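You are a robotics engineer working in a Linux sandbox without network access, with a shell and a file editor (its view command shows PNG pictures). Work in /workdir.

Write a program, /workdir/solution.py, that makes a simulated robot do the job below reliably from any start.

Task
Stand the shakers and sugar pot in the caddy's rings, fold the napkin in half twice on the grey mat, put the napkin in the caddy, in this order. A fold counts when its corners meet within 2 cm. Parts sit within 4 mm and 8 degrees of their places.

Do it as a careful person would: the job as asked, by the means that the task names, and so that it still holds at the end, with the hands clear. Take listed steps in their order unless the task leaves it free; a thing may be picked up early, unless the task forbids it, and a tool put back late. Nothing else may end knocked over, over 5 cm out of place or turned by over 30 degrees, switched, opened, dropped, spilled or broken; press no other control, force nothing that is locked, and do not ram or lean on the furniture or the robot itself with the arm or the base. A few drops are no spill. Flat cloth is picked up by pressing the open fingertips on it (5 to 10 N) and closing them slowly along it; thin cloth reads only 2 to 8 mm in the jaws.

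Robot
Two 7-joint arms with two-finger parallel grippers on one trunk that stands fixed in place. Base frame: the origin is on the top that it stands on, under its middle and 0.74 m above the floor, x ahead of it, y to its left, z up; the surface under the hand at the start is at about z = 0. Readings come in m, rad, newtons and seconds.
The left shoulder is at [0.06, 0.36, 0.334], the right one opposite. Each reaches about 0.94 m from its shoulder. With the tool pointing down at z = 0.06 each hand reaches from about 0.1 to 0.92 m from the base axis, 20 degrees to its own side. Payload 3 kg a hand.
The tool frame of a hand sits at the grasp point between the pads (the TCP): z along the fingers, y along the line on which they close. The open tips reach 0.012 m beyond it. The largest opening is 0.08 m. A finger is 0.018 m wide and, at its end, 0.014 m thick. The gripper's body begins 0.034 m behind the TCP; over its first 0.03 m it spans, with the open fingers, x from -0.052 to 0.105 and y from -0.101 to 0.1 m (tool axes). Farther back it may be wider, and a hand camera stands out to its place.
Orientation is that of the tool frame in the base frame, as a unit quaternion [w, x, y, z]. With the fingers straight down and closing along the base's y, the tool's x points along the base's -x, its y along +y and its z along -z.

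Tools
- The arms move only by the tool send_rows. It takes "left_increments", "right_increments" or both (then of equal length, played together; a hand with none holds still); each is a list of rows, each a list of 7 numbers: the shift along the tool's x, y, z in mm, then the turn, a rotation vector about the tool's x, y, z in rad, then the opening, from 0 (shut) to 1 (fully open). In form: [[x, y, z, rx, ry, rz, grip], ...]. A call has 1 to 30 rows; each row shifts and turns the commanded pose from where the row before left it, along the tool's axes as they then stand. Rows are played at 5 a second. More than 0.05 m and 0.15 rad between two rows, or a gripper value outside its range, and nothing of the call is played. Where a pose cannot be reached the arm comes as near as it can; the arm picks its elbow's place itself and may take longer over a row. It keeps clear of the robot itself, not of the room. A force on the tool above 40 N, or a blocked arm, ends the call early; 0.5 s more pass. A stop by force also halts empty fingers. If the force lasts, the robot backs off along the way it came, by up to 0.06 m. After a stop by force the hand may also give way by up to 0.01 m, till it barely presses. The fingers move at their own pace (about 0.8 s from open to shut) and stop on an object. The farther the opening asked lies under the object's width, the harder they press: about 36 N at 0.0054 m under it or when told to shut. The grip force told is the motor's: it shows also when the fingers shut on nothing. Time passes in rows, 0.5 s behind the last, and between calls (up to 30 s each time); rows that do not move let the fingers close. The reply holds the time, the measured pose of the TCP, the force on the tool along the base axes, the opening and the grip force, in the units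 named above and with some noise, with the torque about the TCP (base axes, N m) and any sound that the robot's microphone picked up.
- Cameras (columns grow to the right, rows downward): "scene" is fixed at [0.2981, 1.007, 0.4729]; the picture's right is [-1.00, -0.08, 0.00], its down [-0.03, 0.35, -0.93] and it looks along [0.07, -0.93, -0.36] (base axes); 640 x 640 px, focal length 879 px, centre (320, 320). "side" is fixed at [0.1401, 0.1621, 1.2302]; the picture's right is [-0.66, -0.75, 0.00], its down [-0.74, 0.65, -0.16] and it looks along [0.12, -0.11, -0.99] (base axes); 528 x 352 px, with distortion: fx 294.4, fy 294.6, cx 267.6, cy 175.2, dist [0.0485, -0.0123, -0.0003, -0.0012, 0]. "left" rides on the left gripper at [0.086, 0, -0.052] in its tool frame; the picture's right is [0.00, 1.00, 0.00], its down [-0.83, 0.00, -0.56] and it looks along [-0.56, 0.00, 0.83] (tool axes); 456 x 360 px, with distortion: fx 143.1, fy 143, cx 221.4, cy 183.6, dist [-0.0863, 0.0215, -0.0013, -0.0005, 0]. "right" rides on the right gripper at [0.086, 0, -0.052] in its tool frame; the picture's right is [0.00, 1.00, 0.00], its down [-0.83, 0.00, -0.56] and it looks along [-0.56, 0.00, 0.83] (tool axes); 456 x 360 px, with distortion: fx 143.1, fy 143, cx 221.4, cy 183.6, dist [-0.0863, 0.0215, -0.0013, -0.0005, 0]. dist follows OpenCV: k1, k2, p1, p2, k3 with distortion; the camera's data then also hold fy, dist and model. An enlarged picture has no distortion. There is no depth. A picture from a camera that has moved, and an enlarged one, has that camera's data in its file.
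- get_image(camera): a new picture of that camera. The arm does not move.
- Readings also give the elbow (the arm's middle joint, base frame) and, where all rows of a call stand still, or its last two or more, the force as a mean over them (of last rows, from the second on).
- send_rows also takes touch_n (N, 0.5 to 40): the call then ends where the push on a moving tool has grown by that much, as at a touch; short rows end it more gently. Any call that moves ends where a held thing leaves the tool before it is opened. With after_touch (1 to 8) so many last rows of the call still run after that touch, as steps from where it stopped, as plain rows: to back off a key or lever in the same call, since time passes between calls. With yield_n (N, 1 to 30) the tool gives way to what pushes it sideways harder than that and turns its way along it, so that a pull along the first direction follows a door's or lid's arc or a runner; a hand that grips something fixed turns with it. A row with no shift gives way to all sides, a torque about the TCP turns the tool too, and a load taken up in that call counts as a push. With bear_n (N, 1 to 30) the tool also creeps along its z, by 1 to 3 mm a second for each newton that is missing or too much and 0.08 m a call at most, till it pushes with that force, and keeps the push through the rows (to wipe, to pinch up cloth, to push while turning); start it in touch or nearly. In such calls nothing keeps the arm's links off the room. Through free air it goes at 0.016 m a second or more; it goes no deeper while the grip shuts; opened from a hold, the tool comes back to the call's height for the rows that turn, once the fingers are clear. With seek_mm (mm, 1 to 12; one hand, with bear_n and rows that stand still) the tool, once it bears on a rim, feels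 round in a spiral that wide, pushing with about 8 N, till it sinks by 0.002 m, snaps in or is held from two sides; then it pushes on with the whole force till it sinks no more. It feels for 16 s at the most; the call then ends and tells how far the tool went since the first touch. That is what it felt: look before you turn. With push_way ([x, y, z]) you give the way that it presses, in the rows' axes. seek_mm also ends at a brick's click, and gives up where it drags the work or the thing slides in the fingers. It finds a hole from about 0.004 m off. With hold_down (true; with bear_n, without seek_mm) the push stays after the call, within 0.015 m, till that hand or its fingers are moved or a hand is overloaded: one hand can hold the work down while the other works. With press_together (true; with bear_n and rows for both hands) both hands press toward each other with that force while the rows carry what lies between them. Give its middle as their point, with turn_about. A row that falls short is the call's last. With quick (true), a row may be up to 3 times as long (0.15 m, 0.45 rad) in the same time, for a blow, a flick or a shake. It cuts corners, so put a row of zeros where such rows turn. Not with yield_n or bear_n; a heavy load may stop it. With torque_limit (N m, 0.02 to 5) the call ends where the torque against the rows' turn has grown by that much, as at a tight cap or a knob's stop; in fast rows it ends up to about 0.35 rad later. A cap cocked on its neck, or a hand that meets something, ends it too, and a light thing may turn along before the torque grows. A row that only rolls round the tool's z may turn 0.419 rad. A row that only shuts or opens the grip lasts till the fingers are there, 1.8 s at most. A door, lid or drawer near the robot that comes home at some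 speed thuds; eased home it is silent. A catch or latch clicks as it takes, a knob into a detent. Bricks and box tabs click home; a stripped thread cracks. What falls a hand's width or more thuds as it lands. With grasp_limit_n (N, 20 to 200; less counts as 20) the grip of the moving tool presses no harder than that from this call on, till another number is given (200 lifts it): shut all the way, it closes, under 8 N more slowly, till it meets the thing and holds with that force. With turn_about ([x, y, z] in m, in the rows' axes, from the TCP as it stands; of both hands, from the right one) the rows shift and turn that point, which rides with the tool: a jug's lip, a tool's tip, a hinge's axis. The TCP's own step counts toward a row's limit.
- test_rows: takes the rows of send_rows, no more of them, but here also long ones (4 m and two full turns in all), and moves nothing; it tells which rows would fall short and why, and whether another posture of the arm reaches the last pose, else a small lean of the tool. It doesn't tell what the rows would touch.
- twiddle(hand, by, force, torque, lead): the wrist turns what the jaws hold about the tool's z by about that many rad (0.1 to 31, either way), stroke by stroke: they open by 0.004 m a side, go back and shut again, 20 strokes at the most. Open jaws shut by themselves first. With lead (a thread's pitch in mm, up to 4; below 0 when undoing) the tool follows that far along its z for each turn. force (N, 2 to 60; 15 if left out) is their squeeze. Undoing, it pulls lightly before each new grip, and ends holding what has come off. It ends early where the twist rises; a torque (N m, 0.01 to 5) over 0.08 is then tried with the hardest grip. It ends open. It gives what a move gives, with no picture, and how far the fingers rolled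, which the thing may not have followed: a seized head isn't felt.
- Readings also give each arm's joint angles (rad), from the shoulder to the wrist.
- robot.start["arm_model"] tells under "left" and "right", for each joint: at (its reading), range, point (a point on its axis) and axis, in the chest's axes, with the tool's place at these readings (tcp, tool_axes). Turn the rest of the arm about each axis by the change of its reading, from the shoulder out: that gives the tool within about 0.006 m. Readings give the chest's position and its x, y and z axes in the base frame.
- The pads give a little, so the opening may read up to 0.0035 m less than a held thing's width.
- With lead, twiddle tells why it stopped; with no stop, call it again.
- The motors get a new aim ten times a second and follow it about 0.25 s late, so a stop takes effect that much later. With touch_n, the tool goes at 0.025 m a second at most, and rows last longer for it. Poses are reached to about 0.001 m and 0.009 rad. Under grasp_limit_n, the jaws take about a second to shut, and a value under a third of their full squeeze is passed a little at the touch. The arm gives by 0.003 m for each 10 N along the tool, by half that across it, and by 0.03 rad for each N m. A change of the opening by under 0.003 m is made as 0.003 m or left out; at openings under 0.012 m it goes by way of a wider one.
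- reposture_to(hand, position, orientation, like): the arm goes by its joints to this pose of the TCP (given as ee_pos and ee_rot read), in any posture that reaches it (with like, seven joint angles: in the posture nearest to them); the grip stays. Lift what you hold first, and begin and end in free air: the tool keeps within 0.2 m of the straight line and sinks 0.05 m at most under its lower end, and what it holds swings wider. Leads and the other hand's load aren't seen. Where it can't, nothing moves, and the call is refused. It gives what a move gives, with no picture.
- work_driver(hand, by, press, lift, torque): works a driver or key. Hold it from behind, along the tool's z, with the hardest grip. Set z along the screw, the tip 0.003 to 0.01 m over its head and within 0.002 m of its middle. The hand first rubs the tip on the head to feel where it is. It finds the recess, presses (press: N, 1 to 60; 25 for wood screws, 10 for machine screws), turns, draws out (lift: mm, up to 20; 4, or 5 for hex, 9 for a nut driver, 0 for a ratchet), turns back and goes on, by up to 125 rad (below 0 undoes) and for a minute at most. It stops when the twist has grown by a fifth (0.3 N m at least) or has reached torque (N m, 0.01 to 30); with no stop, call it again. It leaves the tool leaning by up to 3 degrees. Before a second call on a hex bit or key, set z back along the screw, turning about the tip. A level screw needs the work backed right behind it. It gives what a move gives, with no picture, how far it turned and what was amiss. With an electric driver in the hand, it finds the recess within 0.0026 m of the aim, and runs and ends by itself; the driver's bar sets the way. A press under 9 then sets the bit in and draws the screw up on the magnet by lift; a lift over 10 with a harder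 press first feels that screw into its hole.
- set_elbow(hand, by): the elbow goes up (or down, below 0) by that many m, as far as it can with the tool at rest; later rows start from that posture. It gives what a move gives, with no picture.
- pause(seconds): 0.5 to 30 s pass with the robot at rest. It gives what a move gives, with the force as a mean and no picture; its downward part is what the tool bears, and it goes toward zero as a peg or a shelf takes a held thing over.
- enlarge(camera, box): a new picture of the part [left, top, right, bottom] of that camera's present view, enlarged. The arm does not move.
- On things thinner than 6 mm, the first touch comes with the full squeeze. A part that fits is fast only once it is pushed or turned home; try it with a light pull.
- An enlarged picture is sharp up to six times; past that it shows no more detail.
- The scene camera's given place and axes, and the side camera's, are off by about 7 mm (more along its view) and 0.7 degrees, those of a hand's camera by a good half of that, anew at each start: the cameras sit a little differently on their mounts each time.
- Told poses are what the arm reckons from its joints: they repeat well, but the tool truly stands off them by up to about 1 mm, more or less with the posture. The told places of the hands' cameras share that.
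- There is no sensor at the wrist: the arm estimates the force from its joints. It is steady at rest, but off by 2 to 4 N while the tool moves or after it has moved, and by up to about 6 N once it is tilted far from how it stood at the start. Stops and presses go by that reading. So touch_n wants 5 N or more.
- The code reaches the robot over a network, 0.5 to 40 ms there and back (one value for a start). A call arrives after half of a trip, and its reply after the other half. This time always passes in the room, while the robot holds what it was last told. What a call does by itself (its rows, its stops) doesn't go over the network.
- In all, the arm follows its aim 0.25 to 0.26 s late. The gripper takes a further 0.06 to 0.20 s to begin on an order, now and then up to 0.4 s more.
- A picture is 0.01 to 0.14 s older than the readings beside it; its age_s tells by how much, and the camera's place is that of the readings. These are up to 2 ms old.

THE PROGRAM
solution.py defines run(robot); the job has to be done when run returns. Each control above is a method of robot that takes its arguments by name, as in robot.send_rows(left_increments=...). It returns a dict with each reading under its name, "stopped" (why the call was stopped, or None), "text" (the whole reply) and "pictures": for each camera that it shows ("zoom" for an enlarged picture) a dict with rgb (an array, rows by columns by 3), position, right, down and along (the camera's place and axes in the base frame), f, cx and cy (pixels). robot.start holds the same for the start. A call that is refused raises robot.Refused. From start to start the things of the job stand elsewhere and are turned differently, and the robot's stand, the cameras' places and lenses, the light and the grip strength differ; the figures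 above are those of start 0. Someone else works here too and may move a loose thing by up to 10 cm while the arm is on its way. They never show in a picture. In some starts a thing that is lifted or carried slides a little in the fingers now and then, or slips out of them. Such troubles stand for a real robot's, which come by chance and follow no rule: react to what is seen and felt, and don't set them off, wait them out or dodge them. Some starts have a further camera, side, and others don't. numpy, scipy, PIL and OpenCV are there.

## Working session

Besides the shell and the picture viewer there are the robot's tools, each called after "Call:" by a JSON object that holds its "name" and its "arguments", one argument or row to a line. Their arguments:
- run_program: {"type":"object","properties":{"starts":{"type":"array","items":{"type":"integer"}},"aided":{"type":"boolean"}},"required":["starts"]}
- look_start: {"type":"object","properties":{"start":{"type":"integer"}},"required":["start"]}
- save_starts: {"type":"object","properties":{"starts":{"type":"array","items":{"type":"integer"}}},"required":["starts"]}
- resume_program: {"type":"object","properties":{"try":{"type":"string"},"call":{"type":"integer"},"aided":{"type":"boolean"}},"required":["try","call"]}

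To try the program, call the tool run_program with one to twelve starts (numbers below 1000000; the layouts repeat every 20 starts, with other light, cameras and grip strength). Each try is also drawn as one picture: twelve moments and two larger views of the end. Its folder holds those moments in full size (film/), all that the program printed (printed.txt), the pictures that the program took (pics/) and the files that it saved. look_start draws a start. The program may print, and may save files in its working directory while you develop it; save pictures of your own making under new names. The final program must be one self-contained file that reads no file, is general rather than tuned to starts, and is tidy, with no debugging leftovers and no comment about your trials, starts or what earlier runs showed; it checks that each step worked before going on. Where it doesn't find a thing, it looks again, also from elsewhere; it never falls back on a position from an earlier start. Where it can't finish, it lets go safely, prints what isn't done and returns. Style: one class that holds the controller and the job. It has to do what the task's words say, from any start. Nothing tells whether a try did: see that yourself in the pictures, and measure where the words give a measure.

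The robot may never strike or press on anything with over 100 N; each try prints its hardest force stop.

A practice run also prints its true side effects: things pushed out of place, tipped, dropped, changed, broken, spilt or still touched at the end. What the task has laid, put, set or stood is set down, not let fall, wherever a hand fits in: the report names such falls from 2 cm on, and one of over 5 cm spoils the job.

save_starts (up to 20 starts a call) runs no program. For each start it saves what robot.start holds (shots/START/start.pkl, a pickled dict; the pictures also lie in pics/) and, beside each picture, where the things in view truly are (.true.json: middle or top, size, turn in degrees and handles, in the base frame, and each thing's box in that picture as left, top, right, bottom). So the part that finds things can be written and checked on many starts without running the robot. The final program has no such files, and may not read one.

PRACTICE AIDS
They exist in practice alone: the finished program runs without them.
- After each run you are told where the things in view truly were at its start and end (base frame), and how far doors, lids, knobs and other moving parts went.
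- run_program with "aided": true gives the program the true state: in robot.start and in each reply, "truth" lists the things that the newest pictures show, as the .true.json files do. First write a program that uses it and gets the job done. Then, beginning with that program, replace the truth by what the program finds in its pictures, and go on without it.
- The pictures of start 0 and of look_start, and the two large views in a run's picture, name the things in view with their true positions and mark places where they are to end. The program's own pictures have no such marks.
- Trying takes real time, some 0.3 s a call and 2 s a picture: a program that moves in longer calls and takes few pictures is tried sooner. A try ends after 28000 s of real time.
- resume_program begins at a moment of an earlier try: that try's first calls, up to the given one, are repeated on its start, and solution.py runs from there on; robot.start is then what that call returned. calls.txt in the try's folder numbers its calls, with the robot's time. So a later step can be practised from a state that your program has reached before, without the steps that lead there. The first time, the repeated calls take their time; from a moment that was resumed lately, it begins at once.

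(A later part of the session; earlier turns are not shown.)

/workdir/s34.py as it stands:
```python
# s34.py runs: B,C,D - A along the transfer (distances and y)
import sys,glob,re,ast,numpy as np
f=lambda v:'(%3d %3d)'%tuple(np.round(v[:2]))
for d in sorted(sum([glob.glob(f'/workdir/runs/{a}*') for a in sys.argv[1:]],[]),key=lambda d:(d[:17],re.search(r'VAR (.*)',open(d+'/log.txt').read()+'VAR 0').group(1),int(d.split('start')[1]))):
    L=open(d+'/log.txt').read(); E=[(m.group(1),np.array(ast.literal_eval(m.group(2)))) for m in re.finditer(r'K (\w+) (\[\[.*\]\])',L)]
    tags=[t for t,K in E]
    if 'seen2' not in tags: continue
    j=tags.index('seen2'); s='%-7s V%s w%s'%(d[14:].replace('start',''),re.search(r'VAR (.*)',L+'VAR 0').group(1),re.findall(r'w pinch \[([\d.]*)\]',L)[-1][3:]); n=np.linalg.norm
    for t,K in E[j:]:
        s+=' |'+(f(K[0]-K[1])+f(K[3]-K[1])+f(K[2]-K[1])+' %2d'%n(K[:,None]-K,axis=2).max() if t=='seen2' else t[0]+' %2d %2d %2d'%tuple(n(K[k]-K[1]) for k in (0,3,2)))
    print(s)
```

```bash
cd /workdir && cat src/80_napkin.py
```

```text
    # ------------------------------------------------------------ handling cloth

    def on_mat(self, ahead, from_left):
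        """The place on the mat that lies so far ahead of its middle and so far in from its left edge."""
        return in_frame(self.mat, (ahead, self.mat[4] / 2 - from_left))

    def lane(self, far, ahead):
        """A place for the napkin's middle line, far in from the mat's left edge and at least so far from the trunk."""
        return self.on_mat(max(0.02, ahead - self.mat[0]), far)

    def lane_end(self):
        """How far in from the mat's left edge both hands can go together."""
        return min(0.315, self.on_mat(0.0, 0.0)[1] - self.shoulder["right"][1] - 0.03)

    def cloth_in(self, view, z):
        return outline_of(view, hide_caddy(view, cloth_mask(view), self.caddy), z)

    def see_napkin(self):
        """The outline of the whole napkin, from above."""
        self.park("left")
        centres = [self.on_mat(-0.1, -0.1), self.on_mat(0.02, 0.2), self.caddy[:2], self.on_mat(-0.05, -0.25),
                   self.on_mat(0.02, 0.38)]
        for centre in centres if self.napkin is None else [self.napkin] + centres:
            for half in (0.27, 0.33):
                stand = np.clip(centre, self.on_mat(-0.03, 0.33), [self.on_mat(0.1, 0.0)[0], self.caddy[1]])
                view = self.look_from_above("right", centre, half, stand - centre + [0.05, 0.0], top=0.02)
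                z = LAYER * 2 ** self.folds
                outline = self.cloth_in(view, z)
                if outline is None or area_of(outline) < 0.08 * NAPKIN ** 2:
                    break
                pixels, centre = project(view, at(outline, z)), outline.mean(0)
                if pixels.min() > 3 and np.all(pixels.max(0) < np.array(view["rgb"].shape[1::-1]) - 4):
                    self.napkin = centre
                    trueK(self, "seen%d" % self.folds, False)  #D
                    return outline
        raise RuntimeError("the napkin wasn't found")

    def edge_grip(self, hand, corner, way, backs, pitches=(0.0, 0.25, -0.2), margin=MARGIN):
        """A grip beside a corner, on the edge that leaves it anticlockwise (way 1) or clockwise (-1); None if none.

        The back of the hand faces along that edge (back 1) or the other way (-1).
        """
        along, inward = turned(corner.inward, -way * np.pi / 4), turned(corner.inward, way * np.pi / 4)
        if corner.point[1] < self.on_mat(0.0, self.mat[4] - 0.04)[1]:
            return None
        for pitch, run_up, back in product(pitches, (RUN_UP, 0.014, 0.008), backs):
            grip = Grip(corner.point + margin * along + FLAP * inward, inward, along,
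                        pointing_down(heading(back * along), pitch), FLAP, margin, FLAP + run_up)
            position, rotation, opening = astride(grip, z=0.004)
            points = position + rotation.apply(hand_points(opening))
            own, other = (length(position[:2] - self.shoulder[side][:2]) for side in (hand, OTHER[hand]))
            if (own > 0.37 and other > 0.26 and self.reaches(hand, position, rotation)
                    and clearance(points, self.posts(None), self.fence()) > 0.003):
                return grip
        return None

    def way_to(self, hand, grip):
        """Poses from where the hand is to above a grip; the turning is done a little short of it."""
        position, rotation, opening = astride(grip, z=0.07)
        return [(*pose, opening) for pose in self.route(hand, self.pose(hand), (position - [0.015, 0.0, 0.0], rotation),
                                                        CLEAR_HEIGHT)]

    def approach(self, grips):
        """Ways to above some grips, taken together or one hand first, after which the arms can pinch; None if none."""
        for waiting in (None, *grips) if len(grips) > 1 else (None,):
            wait = [(None,)] * (3 if waiting else 0)
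            ways = {hand: wait + self.way_to(hand, grip) if hand == waiting else self.way_to(hand, grip) + wait
                    for hand, grip in grips.items()}
            if self.feasible({hand: ways[hand] + [astride(grip), (at(grip.place, 0.12),)]
                              for hand, grip in grips.items()}):
                return ways
        return None

    def hover(self, grips):
        self.move(self.approach(grips) or {hand: self.way_to(hand, grip) for hand, grip in grips.items()})

    def aim(self, grips, layers):
        """Hover over grips and fit them to the napkin's edges as the hands see them from there."""
        self.hover(grips)
        aimed = {}
        for hand, grip in grips.items():
            view = self.look(hand, shifted(grip, -grip.flap / 2).place, 0.03 + max(grip.flap, grip.margin))
            z = LAYER * (1 + layers) / 2
            side = edge_offset(view, shifted(grip, -0.008, -grip.margin).place, -grip.along, z)
            inside = max(0.0, 0.012 - grip.margin - (side or 0.0))
            front = edge_offset(view, shifted(grip, -grip.flap, inside).place, -grip.inward, z)
            print("aim", hand, front, side)  #D
            if front is None or (side is None and grip.margin < FOLD_MARGIN):
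                raise RuntimeError("the napkin isn't where it was")
            outside = (view["eye"][:2] - grip.place) @ grip.along < 0
            aimed[hand] = shifted(grip, -front, -(side or 0.0) * outside)
        trueK(self, "aimed", False); print("w aim", *[(shifted(g, -g.flap, -g.margin).place * 1000).round() for g in aimed.values()])  #D
        return aimed

    def pinch(self, grips, layers=1):
        """Pick up the cloth from above some grips; a hand that misses it tries again farther in."""
        for hand in grips:
            self.bend_wrist(hand)
        for deeper in (0.0, 0.012):
            missing = {hand: shifted(grip, deeper)._replace(flap=grip.flap + deeper, gap=grip.gap + deeper)
                       for hand, grip in grips.items() if not self.holds_cloth(hand)}
            if missing:
                self.close_on(missing, layers)
                grips = {**grips, **missing}
        self.held = list(grips)
        self.check_hold()
        return grips

    def bend_wrist(self, hand):
        """Swing the elbow out if the wrist is nearly straight: like that the arm can't tell how hard it presses."""
        if abs(self.reading[hand + "_joint angles"][5]) < 0.3:
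            self.reading = self.robot.set_elbow(hand=hand, by=-0.05)

    def close_on(self, grips, layers):
        """Press the open fingertips down and bring the outer one slowly to the inner one."""
        down, left = [(1.0, z) for z in (0.04, 0.03, 0.02, 0.008, 0.003, 0.0, 0.0, 0.0)], 1.0
        rows = round(max(grip.gap for grip in grips.values()) / 0.0045)
        for _ in range(3):
            closing = [(part, 0.0) for part in np.linspace(left, 0, 2 + int(rows * left))[1:]]
            if self.attempt(self.move, {hand: [astride(grip, layers, *station) for station in down + closing]
                                        for hand, grip in grips.items()}, grasp_limit_n=200):
                break
            down, left = [], min(1.0, max(self.width(hand) / grip.gap for hand, grip in grips.items()))
        print("press", [(self.position(hand)[2], self.reading[hand + "_ft_force"][2], self.reading[hand + "_joint angles"][5]) for hand in grips])  #D
        self.opening.update(dict.fromkeys(grips, 0.0))
        self.attempt(self.move, {hand: [(self.position(hand) + z * UP,) for z in (0.006, 0.014)] for hand in grips})
        print("w pinch", [self.width(hand) for hand in grips]); print("tcp", [self.position(h).tolist() for h in HANDS])  #D

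    def holds_cloth(self, hand):
        return self.opening[hand] == 0 and self.width(hand) > 0.0006

    def check_hold(self):
        if not all(self.holds_cloth(hand) for hand in self.held):
            raise RuntimeError("the napkin isn't in the fingers")

    def carry(self, grips, stations, step=0.015):
        """Take the hands through stations, each the arguments of a waypoint relative to their grips."""
        self.move({hand: [waypoint(grip, *station) for station in stations] for hand, grip in grips.items()}, step)
        self.check_hold()

    def drop_edge(self, grips, layers):
        """Set the held edge down at the grips, on top of some layers, let it go, smooth it and lift the hands."""
        floor = LAYER * layers
        self.carry(grips, ((0.0, floor + 0.007), (0.0, floor + 0.002)))
        trueK(self, "laid")  #D
        self.held = []
        self.carry(grips, [(0.005, floor + 0.002, 0.01), *[(0.011, floor + 0.003, 0.026)] * 2,
                           (0.011, floor + 0.035, 0.026)], 0.02)
        self.smooth({hand: shifted(grip, grip.flap) for hand, grip in grips.items()}, layers)
        self.lift_hands(grips)
        for hand, grip in sorted(grips.items(), reverse=True):
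            if grip.margin > 0.03:
                self.smooth_corner(hand, grip, layers)

    def smooth_corner(self, hand, grip, layers):
        """Stroke out the corner beside the place of a grip."""
        outward = unit(grip.inward - grip.along)
        yaw = yaw_of(grip.rotation) + wrap(heading(outward) - heading(grip.inward))
        corner = grip._replace(place=shifted(grip, grip.flap, -grip.margin).place, inward=outward,
                               rotation=pointing_down(yaw))
        if hand == "left":
            self.park("right")
        above = waypoint(corner, -STROKE, 0.08)
        self.move({hand: [(at(above[0], 0.14), corner.rotation), above]})
        self.bend_wrist(hand)
        self.smooth({hand: corner}, layers)
        self.lift_hands([hand])

    def smooth(self, grips, layers):
        """Pin the cloth with one fingertip, a stroke short of the grips, and stroke it out to them with the other."""
        down = [(-STROKE, LAYER * layers + z, 0.0) for z in (0.035, 0.035, 0.02, 0.008, 0.003)]
        stroke = [(opening / 2 - STROKE, SQUASHED * layers + 0.00025, opening, 0.0055)
                  for opening in (0.0, *np.linspace(0.0, FULL_OPENING, 12), FULL_OPENING)]
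        self.attempt(self.carry, grips, down + stroke, 0.02)

    def land(self, grips, arc):
        """Take the held edge along an arc toward its place in the next fold. Returns the grips for that place."""
        grips = {hand: shifted(grip, *ALLOWANCES[self.folds][hand]) for hand, grip in grips.items()}
        self.carry(grips, [(-short, 2 * LAYER * 2 ** self.folds + z) for short, z in arc], PACES[self.folds])
        return grips

    def lay_edge(self, grips):
        """Make the next fold: bring the held edge down on the free one, and leave it there."""
        print("w at", *[(shifted(g, g.flap, -g.margin).place * 1000).round() for g in grips.values()])  #D
        grips = self.land(grips, LANDINGS[self.folds])
        self.folds += 1
        self.drop_edge(grips, 2 ** self.folds)

    def lift_hands(self, hands):
        """Lift hands from the cloth; the left one backs out from under the right arm as it rises."""
        ways = {"left": ((0.0, 0.0, 0.035), (0.0, 0.02, 0.06), (0.0, 0.13, 0.17)),
                "right": ((0.0, 0.0, 0.035), (0.0, 0.0, 0.08), (-0.02, 0.0, 0.2))}
        self.move({hand: [(at(self.position(hand)[:2] + (x, y), max(z, self.position(hand)[2])),)
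                          for x, y, z in ways[hand]] for hand in hands})

    # ------------------------------------------------------------ spreading the napkin

    def novelty(self, point):
        return -0.35 * sum(length(point - place) < 0.04 for place in self.tried)

    def slide_across(self, corners):
        """Press the shut fingertips on a corner and slide the napkin by it to the other side of the mat."""
        beside = self.napkin[1] > self.on_mat(0.0, 0.0)[1]
        goals = [self.on_mat(0.535 - self.mat[0], 0.4), self.on_mat(-0.04, 0.42), self.on_mat(0.1, 0.1), self.on_mat(-0.08, 0.08)]
        goal = max(goals, key=lambda place: length(place - self.napkin))
        for corner in sorted(corners, key=lambda c: c.inward @ unit(goal - c.point) - c.merit - self.novelty(c.point)):
            for hand, way in ((hand, way) for hand in HANDS[::-1] for way in ((-1,) if beside else (-1, 1))):
                grip = self.edge_grip(hand, corner, way, (1, -1), margin=SLIDE_MARGIN)
                if grip and self.reaches(hand, at(goal, 0.02), grip.rotation):
                    self.tried.append(corner.point)
                    self.park(OTHER[hand])
                    self.hover({hand: grip})
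                    self.bend_wrist(hand)
                    grip = shifted(grip, -0.015)
                    self.carry({hand: grip}, [(0.0, z) for z in (0.06, 0.06, 0.04, 0.02, 0.008, 0.003, 0.0005, 0.0005)], 0.045)
                    way = [grip.place + (goal - grip.place) * [part ** 2, part] for part in np.linspace(0.2, 1, 5)]
                    self.move({hand: [waypoint(grip._replace(place=place), 0.0, 0.0005) for place in way]}, 0.02)
                    self.napkin, self.tried = goal - 0.2 * unit(goal - grip.place), []
                    self.lift_hands([hand])
                    return
        raise RuntimeError("no corner of the napkin can be reached")

    def corner_pair(self, corners, rim, flat):
        """The two corners likeliest to be neighbours, and grips for both hands at them; None if there are none."""
        pairs = []
        for first in corners:
            for second in corners:
                span = length(second.point - first.point)
                way = 1 if (second.index - first.index) % rim < rim / 2 else -1
                if 0.21 < span < NAPKIN + 0.035 and unit(second.point - first.point) @ unit([1.0, -1.0]) > -0.35:
                    margin = FOLD_MARGIN if flat else MARGIN
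                    apart = np.interp(span - 2 * margin, (0.194, 0.254), (0.2, 0.0))
                    grips = {"left": self.edge_grip("left", first, way, (1,), (-apart, 0.0, 0.25), margin),
                             "right": self.edge_grip("right", second, -way, (-1,), (apart, 0.25, -0.2), margin)}
                    merit = sum(corner.merit + self.novelty(corner.point) * (not flat) for corner in (first, second))
                    if all(grips.values()):
                        pairs.append((merit + 3 * min(span, NAPKIN) + (second.point - first.point)[0] / span,
                                      [first.point, second.point], grips))
        pairs.sort(key=lambda pair: -pair[0])
        return next((pair[1:] for pair in pairs if self.approach(pair[-1])), None)

    def stretch(self, grips):
        """Press the shut fingertips on two corners and draw them apart, which opens pleats between them."""
        grips = {hand: shifted(grip, 0.012 - grip.flap, 0.008 - grip.margin) for hand, grip in grips.items()}
        slack = NAPKIN - 0.01 - length(grips["right"].place - grips["left"].place)
        pressed = SQUASHED - 0.001
        self.hover(grips)
        self.move({hand: [waypoint(grip, 0.0, z) for z in (0.05, 0.05, 0.04, 0.02, 0.008, 0.003, pressed, pressed)]
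                   + [waypoint(shifted(grip, -0.4 * part * slack, -part * share * slack), 0.0, pressed)
                      for part in np.linspace(0, 1, 9)]
                   for (hand, grip), share in zip(grips.items(), (0.3, 0.7))})
        self.lift_hands(grips)

    def swing(self, stations, *arguments, **options):
        """Take both hands through stations: their middle, height, span from left to right hand, and lean apart."""
        def pose(side, middle, z, span, lean):
            if lean is None:
                return at(middle + side * span / 2, z), None
            pitch = lean * (side < 0) * np.interp(middle[1] - self.shoulder["right"][1], (0.07, 0.22), (0.8, 0.0))
            pitch += side * np.interp(length(span), (0.21, 0.29), (0.22, 0.0))
            return (at(middle + side * span / 2, z),
                    leaning(pointing_down(heading(span), pitch), lean * (0.85 - 0.15 * side), -side * left_of(span)))

        self.move({hand: [pose(side, *station) for station in stations] for hand, side in zip(HANDS, (-1, 1))},
                  *arguments, **options)
        self.check_hold()

    def span(self):
        return (self.position("right") - self.position("left"))[:2]

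    def as_held(self, grips):
        """Grips of a long edge, moved to where the upright hands now hold it."""
        along = unit(self.span())
        return {hand: grip._replace(place=self.position(hand)[:2], inward=-left_of(along), along=way * along,
                                    rotation=self.rotation(hand)) for (hand, grip), way in zip(grips.items(), (1, -1))}

    def hang(self, grips):
        """Lift the napkin by two pinched corners and pull it taut over the mat's left edge. Returns the hands' span."""
        across, start = direction(self.mat[2]), self.lane(0.02, 0.412)
        span, full = grips["right"].place - grips["left"].place, NAPKIN - sum(grip.margin for grip in grips.values())
        middle, width = grips["left"].place + span / 2, min(length(span), full - 0.009) - 0.003
        aside = middle + [0.0, max(0.0, start[1] - 0.07 - grips["left"].place[1])]
        self.swing([(middle, max(0.05, self.position("left")[2]), span, None), (aside, 0.17, span, 0.15),
                    ((aside + start) / 2, 0.28, width * unit(unit(span) + across), 0.4),
                    (start, 0.37, width * across, 0.4)], 0.035)
        for _ in range(2):
            if length(self.span()) < full - 0.008:
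                self.swing([(start, 0.37, (full + 0.016) * across, None)], touch_n=5)
        print("w span", self.span(), [self.reading[hand + "_ft_force"] for hand in HANDS])  #D
        return (length(self.span()) - 0.004) * across

    def lay_out(self, grips, span):
        """Lay the hanging napkin out over the mat from left to right, which turns it over, and let go."""
        end, ahead = self.lane_end() + 0.02, 0.29 + length(span) / 2
        self.swing([(self.lane(far, ahead), z, span, lean) for far, z, lean in (*UNFURL[:-1], (end - 0.025, 0.05, 0.0))], 0.03)
        self.napkin, self.turns = self.lane(0.2, ahead), self.turns + 1
        grips = {hand: shifted(grip, 0.025) for hand, grip in self.as_held(grips).items()}
        self.tried = [shifted(grip, grip.flap, -grip.margin).place for grip in grips.values()]
        self.drop_edge(grips, 1)

    # ------------------------------------------------------------ folding

    def corners_near(self, expected, reach, half):
        """The ends of the napkin's free edge, each as the hand on its side sees it; None for one that doesn't lie well."""
        along, found = unit(expected[1] - expected[0]), []
        for hand, place, side in zip(HANDS, expected, (-1, 1)):
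            outline = self.cloth_in(self.look(hand, place, half), 0.007)
            corners = [corner for corner in ([] if outline is None else corners_of(outline))
                       if length(corner.point - place) < reach and corner.inward @ (left_of(along) - side * along) > 1.0]
            print("w free", hand, (place * 1000).round(), [((c.point * 1000).round(), round(c.merit, 2)) for c in corners])  #D
            best = max(corners, key=lambda corner: corner.merit, default=None)
            found.append(best if best and best.merit > 0.2 else None)
        trueK(self, "mid", False)  #D
        return found

    def fold_over(self, grips, hanging):
        """Trail the napkin toward the mat's left edge by the held edge and lay that on the free one.

        With hanging, it is first hung out and trailed face down, which lets what is tucked under fall open.
        Returns False, with the edge still held, if either edge is too short to be lying straight.
        """
        far, least = self.lane_end(), NAPKIN * (0.96 if self.turns < TURNS else 0.85)
        if hanging:
            span = self.hang(grips)
            trueK(self, "hung")  #D
            if length(span) + sum(grip.margin for grip in grips.values()) < least:
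                return False
            self.swing([(self.lane(min(inward, far), 0.415), z, span, lean) for inward, z, lean in UNFURL], 0.03)
            trueK(self, "unfurled")  #D
            stations = [(self.lane(far - back, 0.405), z, span, lean) for back, z, lean in DRAPE]
        else:
            span = length(self.span()) * direction(self.mat[2])
            stations = [((self.position("left") + self.position("right"))[:2] / 2, 0.06, self.span(), None)]
        self.swing(stations + [(self.lane(far - back, 0.39), z, span, 0.0)
                               for back, z in ((0.27, 0.125), (0.305, 0.125), (0.26, 0.125), (0.235, 0.12))], 0.025)
        middle = self.lane(far - 0.06, 0.39)
        free = self.corners_near([middle + side * unit(span) * NAPKIN / 2 for side in (-1, 1)], 0.07, 0.11)
        if not all(free) or length(free[1].point - free[0].point) < least:
            return False
        ends = [corner.point for corner in free]
        self.napkin = np.mean(ends, 0) + NAPKIN / 4 * left_of(unit(span))
        self.lay_edge(over_edge(self.as_held(grips), ends))
        return True

    def fold_once(self, outline):
        """Bring the napkin a stage nearer to its first fold: onto the mat, spread out, or folded."""
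        corners = corners_of(outline)
        share = area_of(outline) / NAPKIN ** 2
        flat = is_flat(corners, share)
        print("open", round(share, 2), flat, [((c.point * 1000).round().astype(int).tolist(), round(c.merit, 2)) for c in corners])  #D
        pair = self.corner_pair(corners, len(outline), share > 0.75) if share > 0.33 else None
        if pair is None:
            return self.slide_across(corners)
        points, grips = pair
        self.stretched = not self.stretched and share > 0.6 and length(points[1] - points[0]) < NAPKIN - 0.025
        if self.stretched:
            return self.stretch(grips)
        self.tried += points
        ready = not 0 < self.turns < TURNS or (flat and not is_askew(outline))
        if FORCE and not self.turns: ready = False  #D
        print("ready", ready, self.turns, flat, is_askew(outline))  #D
        if share > 0.75 and grips["left"].inward[1] < -0.8:
            keep(self)  #D
            grips = self.pinch(self.aim(grips, 1))
            trueK(self, "held")  #D
            for hanging in (not flat, True) if ready else ():
                if self.fold_over(grips, hanging):
                    return
                grips = self.as_held(grips)
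        else:
            self.hover(grips)
            grips = self.pinch(grips)
        self.lay_out(grips, self.hang(grips))

    def crease(self, outline):
        """Press the first fold flat, so that it stays where it is when the napkin is folded again and carried."""
        grips = [crease_grip(outline, place) for place in CREASING]
        self.park("right")
        self.travel("left", *waypoint(grips[0], 0.0, 0.06, FULL_OPENING))
        self.bend_wrist("left")
        self.move({"left": [waypoint(grip, 0.0, 2 * SQUASHED - 0.002 + z, FULL_OPENING) for grip in grips
                            for z in (0.04, 0.026, 0.014, 0.006, 0.002, 0.0, 0.0, 0.0, 0.02, 0.04)]}, 0.03)
        self.lift_hands(["left"])
        self.creased = True

    def fold_again(self, corners):
        """Fold the far end of the halved napkin onto its near end, after drawing that away from the trunk."""
        grips = self.pinch(back_to_back(self.aim(far_edge_grips(corners), 2)), 2)
        for h in HANDS: self.look(h, grips[h].place, 0.06)  #D
        trueK(self, "held", False)  #D
        right = grips["right"]
        top = right.place[0] - min(self.fence() - 0.11, 0.6)
        expected = corners[0] - ((corners[0] - right.place) @ right.inward - top - 0.2) * right.inward
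        self.carry(grips, [(0.0, 0.02)] + [(top + ahead, z) for ahead, z in RAISING], 0.01)
        corner = self.near_corner(right, expected, 0.07)
        trueK(self, "mid", False)  #D
        if corner is None:
            raise RuntimeError("the near end of the napkin doesn't lie well")
        self.napkin = corner + NAPKIN / 4 * (right.along - right.inward)
        over = moved(grips, corner - shifted(right, right.flap, -right.margin).place)
        self.land(over, LANDINGS[1][:1])
        slid = self.near_corner(right, corner, 0.035)
        trueK(self, "ld", False); print("w slid", None if slid is None else ((slid - corner) * 1000).round(1))  #D
        self.lay_edge(over if slid is None else moved(over, FOLLOW * (slid - corner)))

    def near_corner(self, grip, expected, reach):
        """The near right corner of the halved napkin, seen past the right hand's grip; None if it isn't within reach."""
        outline = self.cloth_in(self.look("right", expected, 0.04 + reach), 0.005)
        corner = None if outline is None else corner_toward(outline, grip.inward - grip.along)
        return None if corner is None or length(corner - expected) > reach else corner

    def put_in_caddy(self, corners):
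        """Pinch all layers at the napkin's closed edge and trail it low over the tray's wall."""
        self.park("right")
        self.hover({"left": spine_grip(corners)})
        view = self.look("left", corners.mean(0), 0.13)
        outline = self.cloth_in(view, 4 * LAYER)
        print("aim4", None if outline is None else ((quadrangle(outline) - corners) * 1000).round().tolist())  #D
        if outline is None or length(quadrangle(outline)[2:].mean(0) - corners[2:].mean(0)) > 0.02:
            raise RuntimeError("the napkin isn't where it was")
        grip = self.pinch({"left": spine_grip(corners)}, 4)["left"]
        self.look("left", grip.place, 0.09)  #D
        trueK(self, "held", False)  #D
        end = grip._replace(place=in_frame(self.caddy, (0.016, 0.098 - grip.flap)),
                            inward=-left_of(direction(self.caddy[2])), rotation=pointing_down(self.caddy[2]))
        before = waypoint(end, 0.241, TRAIL)
        self.move({"left": [waypoint(grip, -0.01, 0.025), (at((grip.place + before[0][:2]) / 2, TRAIL),), before]}, 0.012)
        self.check_hold()
        self.napkin = self.caddy[:2]
        trueK(self, "before")  #D
        self.carry({"left": end}, OVER_RIM[:2], 0.01); trueK(self, "over")  #D
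        self.carry({"left": end}, OVER_RIM[2:], 0.01)
        trueK(self, "laid")  #D
        self.undo_pinch(end, CADDY_FLOOR)

    def undo_pinch(self, grip, floor):
        """Let go of the folded napkin by the reverse of the stroke that gathered it."""
        self.held, wide = [], grip.flap - 0.003
        self.attempt(self.carry, {"left": grip}, [(-part * wide / 2, floor + 4 * SQUASHED - 0.002, part * wide)
                                                  for part in (0.0, *np.linspace(0, 1, 12), 1.0)])
        self.move({"left": [(self.position("left") + z * UP,) for z in (0.01, 0.03, 0.1)]}, 0.02)

    def in_caddy(self, outline):
        """Whether an outline is that of the folded napkin, lying within the tray's walls."""
        box = bounding_box(outline)
        reach = np.abs(turned(outline - self.caddy[:2], -self.caddy[2])).max()
        print("tray", box, reach, area_of(outline) / NAPKIN ** 2)  #D
        return reach < TRAY_HALF + 0.003 and area_of(outline) > max(0.14 * NAPKIN ** 2, 0.75 * box[3] * box[4])

    def release_cloth(self):
        """After a trouble: bring down what is still held of the napkin, let it go and take the hands away."""
        holding, self.held = [hand for hand in HANDS if self.holds_cloth(hand) and hand in self.held], []
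        if holding:
            self.attempt(self.move, {hand: [(at(self.position(hand), 0.04),)] for hand in holding}, touch_n=12)
            self.attempt(self.set_opening, dict.fromkeys(holding, 0.03))
        low = [hand for hand in HANDS if self.position(hand)[2] < CLEAR_HEIGHT - 0.01]
        if low:
            self.attempt(self.lift_hands, low)
        self.park_both()

    def serve_napkin(self):
        for _ in range(ROUNDS):
            try:
                outline = self.see_napkin()
                if self.folds == 2 and self.in_caddy(outline):
                    return
                if self.folds: is_folded(outline, self.folds)  #D
                keep(self)  #D
                if self.folds == 0:
                    self.fold_once(outline)
                elif not self.creased:
                    self.crease(outline)
                elif self.folds == 1:
                    self.fold_again(quadrangle(outline))
                else:
                    self.put_in_caddy(quadrangle(outline))
            except (RuntimeError, self.robot.Refused) as trouble:
                print(f"Trouble: {trouble}")
                self.release_cloth()
        raise RuntimeError("the napkin isn't folded and in the caddy")

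    # ------------------------------------------------------------ the job

    def do(self):
        try:
            self.find_workplace()
            self.stand_things()
            self.serve_napkin()
        except (RuntimeError, self.robot.Refused) as trouble:
            print(f"Not done: {trouble}")
        self.park_both()
```

Call:
{"name": "run_program", "arguments": {
  "starts": [40,41,42,43,44,45,46,47,48,49,50,51],
  "aided": true
}}

```text
start 40: the program ran to its end; ended at 267 s after 123 calls; force stops 0; side effects: none; picture: runs/144_start40/film.png
truly, at the start (base frame, m): shaker middle [0.137, 0.21, 0.037], turned 102.0 degrees; shaker middle [0.464, 0.287, 0.037], turned 108.0 degrees; sugar pot middle [0.249, 0.316, 0.037], turned 91.0 degrees; napkin middle [0.276, 0.108, 0.014], its own corners [[0.219, 0.187, 0.001], [0.19, 0.031, 0.001], [0.351, 0.022, 0.001], [0.353, 0.205, 0.001]], 30% lying open; grey mat top [0.4, -0.285, 0.0], turned 90.0 degrees; caddy top [0.575, 0.125, 0.005], turned 90.0 degrees; caddy middle [0.544, 0.125, 0.013], turned 90.0 degrees
truly, at the end (base frame, m): shaker middle [0.137, 0.21, 0.037], turned 102.0 degrees; shaker middle [0.464, 0.287, 0.037], turned 108.0 degrees; sugar pot middle [0.249, 0.316, 0.037], turned 91.0 degrees; napkin middle [0.573, 0.126, 0.011], its own corners [[0.493, 0.039, 0.006], [0.504, 0.042, 0.006], [0.507, 0.041, 0.018], [0.497, 0.039, 0.014]], 25% lying open; grey mat top [0.4, -0.285, 0.0], turned 90.0 degrees; caddy top [0.575, 0.125, 0.005], turned 90.0 degrees; caddy middle [0.544, 0.125, 0.013], turned 90.0 degrees

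start 41: the program ran to its end; ended at 365 s after 167 calls; force stops 0; side effects: none; picture: runs/144_start41/film.png
truly, at the start (base frame, m): shaker middle [0.232, 0.28, 0.037], turned 112.0 degrees; shaker middle [0.421, 0.312, 0.037], turned 122.0 degrees; sugar pot middle [0.34, 0.346, 0.037], turned 117.0 degrees; napkin middle [0.276, 0.108, 0.014], its own corners [[0.219, 0.187, 0.001], [0.19, 0.031, 0.001], [0.351, 0.022, 0.001], [0.353, 0.205, 0.001]], 30% lying open; grey mat top [0.4, -0.285, 0.0], turned 90.0 degrees; caddy top [0.575, 0.125, 0.005], turned 90.0 degrees; caddy middle [0.544, 0.125, 0.013], turned 90.0 degrees
truly, at the end (base frame, m): shaker middle [0.232, 0.28, 0.037], turned 112.0 degrees; shaker middle [0.421, 0.312, 0.037], turned 122.0 degrees; sugar pot middle [0.34, 0.346, 0.037], turned 117.0 degrees; napkin middle [0.571, 0.124, 0.011], its own corners [[0.495, 0.036, 0.007], [0.514, 0.031, 0.008], [0.492, 0.051, 0.022], [0.501, 0.057, 0.007]], 26% lying open; grey mat top [0.4, -0.285, 0.0], turned 90.0 degrees; caddy top [0.575, 0.125, 0.005], turned 90.0 degrees; caddy middle [0.544, 0.125, 0.013], turned 90.0 degrees

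start 42: the program ran to its end; ended at 270 s after 124 calls; force stops 0; side effects: none; picture: runs/144_start42/film.png
truly, at the start (base frame, m): shaker middle [0.093, 0.122, 0.037], turned 121.0 degrees; shaker middle [0.362, 0.236, 0.037], turned 91.0 degrees; sugar pot middle [0.284, 0.255, 0.037], turned 125.0 degrees; napkin middle [0.276, 0.108, 0.014], its own corners [[0.219, 0.187, 0.001], [0.19, 0.031, 0.001], [0.351, 0.022, 0.001], [0.353, 0.205, 0.001]], 30% lying open; grey mat top [0.4, -0.285, 0.0], turned 90.0 degrees; caddy top [0.575, 0.125, 0.005], turned 90.0 degrees; caddy middle [0.544, 0.125, 0.013], turned 90.0 degrees
truly, at the end (base frame, m): shaker middle [0.093, 0.122, 0.037], turned 121.0 degrees; shaker middle [0.362, 0.236, 0.037], turned 91.0 degrees; sugar pot middle [0.284, 0.255, 0.037], turned 125.0 degrees; napkin middle [0.573, 0.126, 0.011], its own corners [[0.495, 0.035, 0.006], [0.51, 0.038, 0.006], [0.5, 0.043, 0.02], [0.502, 0.039, 0.007]], 24% lying open; grey mat top [0.4, -0.285, 0.0], turned 90.0 degrees; caddy top [0.575, 0.125, 0.005], turned 90.0 degrees; caddy middle [0.544, 0.125, 0.013], turned 90.0 degrees

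start 43: the program ran to its end; ended at 363 s after 168 calls; force stops 0; side effects: none; picture: runs/144_start43/film.png
truly, at the start (base frame, m): shaker middle [0.132, 0.166, 0.037], turned 78.0 degrees; shaker middle [0.346, 0.255, 0.037], turned 122.0 degrees; sugar pot middle [0.369, 0.358, 0.037], turned 122.0 degrees; napkin middle [0.276, 0.108, 0.014], its own corners [[0.219, 0.187, 0.001], [0.19, 0.031, 0.001], [0.351, 0.022, 0.001], [0.353, 0.205, 0.001]], 30% lying open; grey mat top [0.4, -0.285, 0.0], turned 90.0 degrees; caddy top [0.575, 0.125, 0.005], turned 90.0 degrees; caddy middle [0.544, 0.125, 0.013], turned 90.0 degrees
truly, at the end (base frame, m): shaker middle [0.132, 0.166, 0.037], turned 78.0 degrees; shaker middle [0.346, 0.255, 0.037], turned 122.0 degrees; sugar pot middle [0.369, 0.358, 0.037], turned 122.0 degrees; napkin middle [0.569, 0.127, 0.011], its own corners [[0.486, 0.043, 0.006], [0.498, 0.047, 0.006], [0.498, 0.041, 0.017], [0.493, 0.036, 0.006]], 24% lying open; grey mat top [0.4, -0.285, 0.0], turned 90.0 degrees; caddy top [0.575, 0.125, 0.005], turned 90.0 degrees; caddy middle [0.544, 0.125, 0.013], turned 90.0 degrees

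start 44: the program ran to its end; ended at 270 s after 123 calls; force stops 0; side effects: none; picture: runs/144_start44/film.png
truly, at the start (base frame, m): shaker middle [0.144, 0.21, 0.037], turned 123.0 degrees; shaker middle [0.272, 0.238, 0.037], turned 83.0 degrees; sugar pot middle [0.324, 0.335, 0.037], turned 128.0 degrees; napkin middle [0.276, 0.108, 0.014], its own corners [[0.219, 0.187, 0.001], [0.19, 0.031, 0.001], [0.351, 0.022, 0.001], [0.353, 0.205, 0.001]], 30% lying open; grey mat top [0.4, -0.285, 0.0], turned 90.0 degrees; caddy top [0.575, 0.125, 0.005], turned 90.0 degrees; caddy middle [0.544, 0.125, 0.013], turned 90.0 degrees
truly, at the end (base frame, m): shaker middle [0.144, 0.21, 0.037], turned 123.0 degrees; shaker middle [0.272, 0.238, 0.037], turned 83.0 degrees; sugar pot middle [0.324, 0.335, 0.037], turned 128.0 degrees; napkin middle [0.572, 0.123, 0.011], its own corners [[0.5, 0.027, 0.006], [0.509, 0.042, 0.006], [0.503, 0.04, 0.021], [0.495, 0.032, 0.006]], 25% lying open; grey mat top [0.4, -0.285, 0.0], turned 90.0 degrees; caddy top [0.575, 0.125, 0.005], turned 90.0 degrees; caddy middle [0.544, 0.125, 0.013], turned 90.0 degrees

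start 45: the program ran to its end; ended at 373 s after 167 calls; force stops 0; side effects: none; picture: runs/144_start45/film.png
truly, at the start (base frame, m): shaker middle [0.239, 0.242, 0.037], turned 112.0 degrees; shaker middle [0.349, 0.246, 0.037], turned 105.0 degrees; sugar pot middle [0.331, 0.344, 0.037], turned 70.0 degrees; napkin middle [0.276, 0.108, 0.014], its own corners [[0.219, 0.187, 0.001], [0.19, 0.031, 0.001], [0.351, 0.022, 0.001], [0.353, 0.205, 0.001]], 30% lying open; grey mat top [0.4, -0.285, 0.0], turned 90.0 degrees; caddy top [0.575, 0.125, 0.005], turned 90.0 degrees; caddy middle [0.544, 0.125, 0.013], turned 90.0 degrees
truly, at the end (base frame, m): shaker middle [0.239, 0.242, 0.037], turned 112.0 degrees; shaker middle [0.349, 0.246, 0.037], turned 105.0 degrees; sugar pot middle [0.331, 0.344, 0.037], turned 70.0 degrees; napkin middle [0.57, 0.125, 0.011], its own corners [[0.496, 0.037, 0.006], [0.505, 0.041, 0.006], [0.498, 0.036, 0.017], [0.497, 0.03, 0.007]], 25% lying open; grey mat top [0.4, -0.285, 0.0], turned 90.0 degrees; caddy top [0.575, 0.125, 0.005], turned 90.0 degrees; caddy middle [0.544, 0.125, 0.013], turned 90.0 degrees

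start 46: the program ran to its end; ended at 270 s after 123 calls; force stops 0; side effects: none; picture: runs/144_start46/film.png
truly, at the start (base frame, m): shaker middle [0.125, 0.162, 0.037], turned 93.0 degrees; shaker middle [0.314, 0.233, 0.037], turned 103.0 degrees; sugar pot middle [0.402, 0.348, 0.037], turned 111.0 degrees; napkin middle [0.276, 0.108, 0.014], its own corners [[0.219, 0.187, 0.001], [0.19, 0.031, 0.001], [0.351, 0.022, 0.001], [0.353, 0.205, 0.001]], 30% lying open; grey mat top [0.4, -0.285, 0.0], turned 90.0 degrees; caddy top [0.575, 0.125, 0.005], turned 90.0 degrees; caddy middle [0.544, 0.125, 0.013], turned 90.0 degrees
truly, at the end (base frame, m): shaker middle [0.125, 0.162, 0.037], turned 93.0 degrees; shaker middle [0.314, 0.233, 0.037], turned 103.0 degrees; sugar pot middle [0.402, 0.348, 0.037], turned 111.0 degrees; napkin middle [0.574, 0.123, 0.011], its own corners [[0.494, 0.03, 0.009], [0.505, 0.037, 0.006], [0.498, 0.046, 0.015], [0.489, 0.044, 0.006]], 25% lying open; grey mat top [0.4, -0.285, 0.0], turned 90.0 degrees; caddy top [0.575, 0.125, 0.005], turned 90.0 degrees; caddy middle [0.544, 0.125, 0.013], turned 90.0 degrees

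start 47: the program ran to its end; ended at 360 s after 167 calls; force stops 0; side effects: none; picture: runs/144_start47/film.png
truly, at the start (base frame, m): shaker middle [0.125, 0.198, 0.037], turned 65.0 degrees; shaker middle [0.417, 0.291, 0.037], turned 123.0 degrees; sugar pot middle [0.284, 0.267, 0.037], turned 100.0 degrees; napkin middle [0.276, 0.108, 0.014], its own corners [[0.219, 0.187, 0.001], [0.19, 0.031, 0.001], [0.351, 0.022, 0.001], [0.353, 0.205, 0.001]], 30% lying open; grey mat top [0.4, -0.285, 0.0], turned 90.0 degrees; caddy top [0.575, 0.125, 0.005], turned 90.0 degrees; caddy middle [0.544, 0.125, 0.013], turned 90.0 degrees
truly, at the end (base frame, m): shaker middle [0.125, 0.198, 0.037], turned 65.0 degrees; shaker middle [0.417, 0.291, 0.037], turned 123.0 degrees; sugar pot middle [0.284, 0.267, 0.037], turned 100.0 degrees; napkin middle [0.569, 0.126, 0.013], its own corners [[0.491, 0.044, 0.012], [0.504, 0.035, 0.015], [0.489, 0.045, 0.018], [0.49, 0.066, 0.006]], 23% lying open; grey mat top [0.4, -0.285, 0.0], turned 90.0 degrees; caddy top [0.575, 0.125, 0.005], turned 90.0 degrees; caddy middle [0.544, 0.125, 0.013], turned 90.0 degrees

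start 48: the program ran to its end; ended at 264 s after 123 calls; force stops 0; side effects: none; picture: runs/144_start48/film.png
truly, at the start (base frame, m): shaker middle [0.129, 0.158, 0.037], turned 82.0 degrees; shaker middle [0.293, 0.255, 0.037], turned 126.0 degrees; sugar pot middle [0.411, 0.356, 0.037], turned 107.0 degrees; napkin middle [0.276, 0.108, 0.014], its own corners [[0.219, 0.187, 0.001], [0.19, 0.031, 0.001], [0.351, 0.022, 0.001], [0.353, 0.205, 0.001]], 30% lying open; grey mat top [0.4, -0.285, 0.0], turned 90.0 degrees; caddy top [0.575, 0.125, 0.005], turned 90.0 degrees; caddy middle [0.544, 0.125, 0.013], turned 90.0 degrees
truly, at the end (base frame, m): shaker middle [0.129, 0.158, 0.037], turned 82.0 degrees; shaker middle [0.293, 0.255, 0.037], turned 126.0 degrees; sugar pot middle [0.411, 0.356, 0.037], turned 107.0 degrees; napkin middle [0.576, 0.129, 0.01], its own corners [[0.505, 0.036, 0.006], [0.514, 0.041, 0.006], [0.526, 0.039, 0.021], [0.508, 0.035, 0.014]], 25% lying open; grey mat top [0.4, -0.285, 0.0], turned 90.0 degrees; caddy top [0.575, 0.125, 0.005], turned 90.0 degrees; caddy middle [0.544, 0.125, 0.013], turned 90.0 degrees

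start 49: the program ran to its end; ended at 362 s after 168 calls; force stops 0; side effects: none; picture: runs/144_start49/film.png
truly, at the start (base frame, m): shaker middle [0.17, 0.244, 0.037], turned 77.0 degrees; shaker middle [0.234, 0.257, 0.037], turned 87.0 degrees; sugar pot middle [0.266, 0.326, 0.037], turned 115.0 degrees; napkin middle [0.276, 0.108, 0.014], its own corners [[0.219, 0.187, 0.001], [0.19, 0.031, 0.001], [0.351, 0.022, 0.001], [0.353, 0.205, 0.001]], 30% lying open; grey mat top [0.4, -0.285, 0.0], turned 90.0 degrees; caddy top [0.575, 0.125, 0.005], turned 90.0 degrees; caddy middle [0.544, 0.125, 0.013], turned 90.0 degrees
truly, at the end (base frame, m): shaker middle [0.17, 0.244, 0.037], turned 77.0 degrees; shaker middle [0.234, 0.257, 0.037], turned 87.0 degrees; sugar pot middle [0.266, 0.326, 0.037], turned 115.0 degrees; napkin middle [0.569, 0.116, 0.01], its own corners [[0.485, 0.03, 0.008], [0.495, 0.045, 0.006], [0.511, 0.024, 0.011], [0.492, 0.024, 0.007]], 26% lying open; grey mat top [0.4, -0.285, 0.0], turned 90.0 degrees; caddy top [0.575, 0.125, 0.005], turned 90.0 degrees; caddy middle [0.544, 0.125, 0.013], turned 90.0 degrees

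start 50: the program ran to its end; ended at 264 s after 123 calls; force stops 0; side effects: none; picture: runs/144_start50/film.png
truly, at the start (base frame, m): shaker middle [0.123, 0.161, 0.037], turned 78.0 degrees; shaker middle [0.362, 0.247, 0.037], turned 99.0 degrees; sugar pot middle [0.377, 0.341, 0.037], turned 104.0 degrees; napkin middle [0.276, 0.108, 0.014], its own corners [[0.219, 0.187, 0.001], [0.19, 0.031, 0.001], [0.351, 0.022, 0.001], [0.353, 0.205, 0.001]], 30% lying open; grey mat top [0.4, -0.285, 0.0], turned 90.0 degrees; caddy top [0.575, 0.125, 0.005], turned 90.0 degrees; caddy middle [0.544, 0.125, 0.013], turned 90.0 degrees
truly, at the end (base frame, m): shaker middle [0.123, 0.161, 0.037], turned 78.0 degrees; shaker middle [0.362, 0.247, 0.037], turned 99.0 degrees; sugar pot middle [0.377, 0.341, 0.037], turned 104.0 degrees; napkin middle [0.574, 0.13, 0.011], its own corners [[0.5, 0.041, 0.006], [0.508, 0.045, 0.006], [0.508, 0.047, 0.019], [0.495, 0.047, 0.006]], 25% lying open; grey mat top [0.4, -0.285, 0.0], turned 90.0 degrees; caddy top [0.575, 0.125, 0.005], turned 90.0 degrees; caddy middle [0.544, 0.125, 0.013], turned 90.0 degrees

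start 51: the program ran to its end; ended at 369 s after 167 calls; force stops 0; side effects: none; picture: runs/144_start51/film.png
truly, at the start (base frame, m): shaker middle [0.244, 0.311, 0.037], turned 69.0 degrees; shaker middle [0.311, 0.247, 0.037], turned 105.0 degrees; sugar pot middle [0.321, 0.332, 0.037], turned 118.0 degrees; napkin middle [0.276, 0.108, 0.014], its own corners [[0.219, 0.187, 0.001], [0.19, 0.031, 0.001], [0.351, 0.022, 0.001], [0.353, 0.205, 0.001]], 30% lying open; grey mat top [0.4, -0.285, 0.0], turned 90.0 degrees; caddy top [0.575, 0.125, 0.005], turned 90.0 degrees; caddy middle [0.544, 0.125, 0.013], turned 90.0 degrees
truly, at the end (base frame, m): shaker middle [0.244, 0.311, 0.037], turned 69.0 degrees; shaker middle [0.311, 0.247, 0.037], turned 105.0 degrees; sugar pot middle [0.321, 0.332, 0.037], turned 118.0 degrees; napkin middle [0.567, 0.119, 0.01], its own corners [[0.477, 0.03, 0.009], [0.49, 0.029, 0.007], [0.61, 0.159, 0.011], [0.492, 0.021, 0.013]], 26% lying open; grey mat top [0.4, -0.285, 0.0], turned 90.0 degrees; caddy top [0.575, 0.125, 0.005], turned 90.0 degrees; caddy middle [0.544, 0.125, 0.013], turned 90.0 degrees
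```

```bash
cd /workdir && python3 s34.py 144; python3 s33.py 144; python3 s12.py 144; grep -h "Trouble\|Not done" runs/144_*/printed.txt | sort | uniq -c; for s in 41 43 45 47 49 51; do grep -h "^ready" runs/144_start$s/printed.txt | tr '\n' ';'; echo; done
```

```text
144_40  V0 w031 |( -8  -9)(  0 -10)(  9 -10) 20 |h 12 14 18 |b 11 13 18 |o 12 14 16 |l 11 11 12 |(-11  -3)( -7  -3)(  3  -1) 18
144_42  V0 w09 |(-12  -9)(  2  -9)(  3 -11) 22 |h 15  9 21 |b 14 10 21 |o 16  8 19 |l 15  8 17 |(-15  -3)( -8   1)(-10   5) 17
144_44  V0 w034 |( -6 -15)(-14 -11)( -2  -8) 21 |h 17 18 18 |b 16 18 18 |o 21 24 26 |l 17 18 17 |( -9 -15)(-14 -10)( -6  -2) 20
144_46  V0 w03 |( -8 -14)( -8 -11)(  7 -11) 20 |h 16 13 18 |b 15 12 19 |o 17 15 15 |l 13 16 13 |(-11  -7)(-16   7)( -7   9) 17
144_48  V0 w036 |( -7  -8)( -5 -10)( 12  -7) 23 |h 10 15 20 |b 11 14 20 |o 10 17 18 |l 10 12 20 |( -9  -5)( -6  -6)( 12  -2) 25
144_50  V0 w031 |( -8  -5)(-13   0)(  6   0) 23 |h 10 13 15 |b  9 13 13 |o  9 14 11 |l  8 12 13 |( -8  -4)(-13   2)(  0   2) 18
144_41  V1 w028 |( -7 -15)(  1  -4)( -4 -14) 21 |h 17  5 22 |b 17  4 22 |o 16 17 24 |l 19 29 31 |(-19   5)(-13  26)(-22  20) 32
144_43  V1 w04 |( -6 -13)(  3 -22)( 11 -19) 23 |h 14 23 25 |b 14 24 24 |o 14 19 17 |l 12 12 12 |(-12  -4)( -5 -11)(  0  -6) 16
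144_45  V1 w032 |( -8  -7)( -9 -15)( -6 -13) 18 |h 10 17 17 |b 11 17 18 |o 13 25 23 |l 10 14 13 |( -9  -4)( -8 -11)( -7  -5) 13
144_47  V1 w027 |( -5 -10)( -6   5)( -1 -12) 20 |h 13  8 18 |b 12  8 18 |o 12 27 15 |l 16 35 19 |(-13   9)(-14  31)(-15  10) 35
144_49  V1 w032 |( -6 -17)(  2 -26)( 99 127) 181 |h 18 27 163 |b 18 26 158 |o 18 29 39 |l 18 21 27 |(-10 -15)( -3 -21)( 16 -21) 26
144_51  V1 w025 |( -8  -9)( 10 -25)(118 123) 184 |h 12 27 171 |b 11 23 171 |o 12 19 159 |l 13 10 176 |(-13   1)(  2  -8)(120 130) 185
144_45  18 w42,23 slid(  0   0) aim(-10  -5) | laid A(  0   0) C( 28 -13 35) D( 45  -7 14) | end A(  5   3) B( -3  -4) C( -4 -12  2) D( -1 -10 11)
144_47  20 w25,32 slid(  0   0) aim( -7  -3) | laid A(  2   2) C( 31  13 31) D( 45  -7  8) | end A(  6   5) B(  1  -5) C(  0  10  2) D(  5  -7 12)
144_46  20 w32,25 slid( -1   0) aim( -5  -7) | laid A(  0   1) C( 31  -4 37) D( 37  -8 10) | end A(  4   3) B( -4 -11) C( -4  -8  1) D( 11  -8 14)
144_40  20 w31,34 slid( -4   0) aim( -7  -4) | laid A( -1   0) C( 40   0 12) D( 35   0  8) | end A(  2   2) B( -6  -7) C(  2  -8 10) D( 11  -8 12)
144_44  21 w39,23 slid(  0   0) aim( -6  -9) | laid A( -6   1) C( 25  -2 35) D( 45  -4  8) | end A( -4   2) B(-10 -13) C(-18  -9  0) D( -6  -6 17)
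144_41  21 w32,44 slid(  0   0) aim( -6  -4) | laid A(  0   0) C( 23   5 29) D( 48   2 15) | end A(  4   0) B( -3 -15) C(  5  -4  1) D(  0 -14 16)
144_42  22 w30,23 slid(-10   0) aim( -6  -5) | laid A( -3   4) C( 25   5 37) D( 43   4 14) | end A(  3   1) B( -9  -8) C(  5  -8  1) D(  6 -10 17)
144_48  23 w45,39 slid(  0   0) aim( -7  -6) | laid A( -1  -1) C( 36  -3 16) D( 33  -1  9) | end A(  3   1) B( -4  -7) C( -2  -9  9) D( 15  -6 14)
144_50  23 w40,28 slid(  0   0) aim(-11  -3) | laid A(  0  -1) C( 24   3 33) D( 29   0  7) | end A(  3   0) B( -5  -5) C(-10   0  0) D(  9   0 14)
144_43  23 w83,72 slid(  0   0) aim( -7  -5) | laid A( -2  -2) C( 48  -9 14) D( 40  -9  8) | end A(  2  -3) B( -4 -16) C(  5 -25  3) D( 13 -22  9)
144_49  181 w28,75 slid(  0   0) aim( -7 -11) | laid A(  0   0) C( 44  -8 25) D( 99 126 23) | end A(  4   2) B( -2 -15) C(  6 -24  1) D(103 129 18)
144_51  184 w28,85 slid(  0   0) aim(-10  -7) | laid A(  0   0) C( 49  -8 25) D(121 124 23) | end A(  4   2) B( -4  -7) C( 14 -23  0) D(122 125 18)
40 0: n3 F1 13,13 |(-8 -9 0)(0 -10 10)(9 -10 12) 20 w31 |(-11 -3 0)(-7 -3 8)(3 -1 12) 18
41 1: n5 F1 16,13 |(-7 -15 0)(1 -4 1)(-4 -14 16) 21 w28 |(-19 5 -1)(-13 26 -1)(-22 20 14) 32 T1  an arm fell short of its aim
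42 0: n3 F1 14,15 |(-12 -9 0)(2 -9 1)(3 -11 17) 22 w90 |(-15 -3 0)(-8 1 1)(-10 5 14) 17
43 1: n5 F1 15,15 |(-6 -13 2)(3 -22 3)(11 -19 9) 23 w40 |(-12 -4 0)(-5 -11 0)(0 -6 11) 16 T1  an arm fell short of its aim
44 0: n3 F1 15,13 |(-6 -15 0)(-14 -11 0)(-2 -8 17) 21 w34 |(-9 -15 0)(-14 -10 0)(-6 -2 15) 20
45 1: n5 F1 14,13 |(-8 -7 0)(-9 -15 2)(-6 -13 11) 18 w32 |(-9 -4 0)(-8 -11 1)(-7 -5 11) 13 T1  an arm fell short of its aim
46 0: n3 F1 16,14 |(-8 -14 0)(-8 -11 1)(7 -11 14) 20 w30 |(-11 -7 3)(-16 7 0)(-7 9 9) 17
47 1: n5 F1 15,10 |(-5 -10 5)(-6 5 2)(-1 -12 12) 20 w27 |(-13 9 -3)(-14 31 -9)(-15 10 3) 35 T1  an arm fell short of its aim
48 0: n3 F1 12,15 |(-7 -8 1)(-5 -10 9)(12 -7 14) 23 w36 |(-9 -5 0)(-6 -6 8)(12 -2 15) 25
49 1: n5 F1 16,10 |(-6 -17 2)(2 -26 1)(99 127 18) 181 w32 |(-10 -15 2)(-3 -21 1)(16 -21 5) 26 T1  an arm fell short of its aim
50 0: n3 F1 13,14 |(-8 -5 1)(-13 0 0)(6 0 14) 23 w31 |(-8 -4 0)(-13 2 0)(0 2 13) 18
51 1: n5 F1 16,13 |(-8 -9 2)(10 -25 0)(118 123 18) 184 w25 |(-13 1 2)(2 -8 6)(120 130 4) 185 T1  an arm fell short of its aim
```

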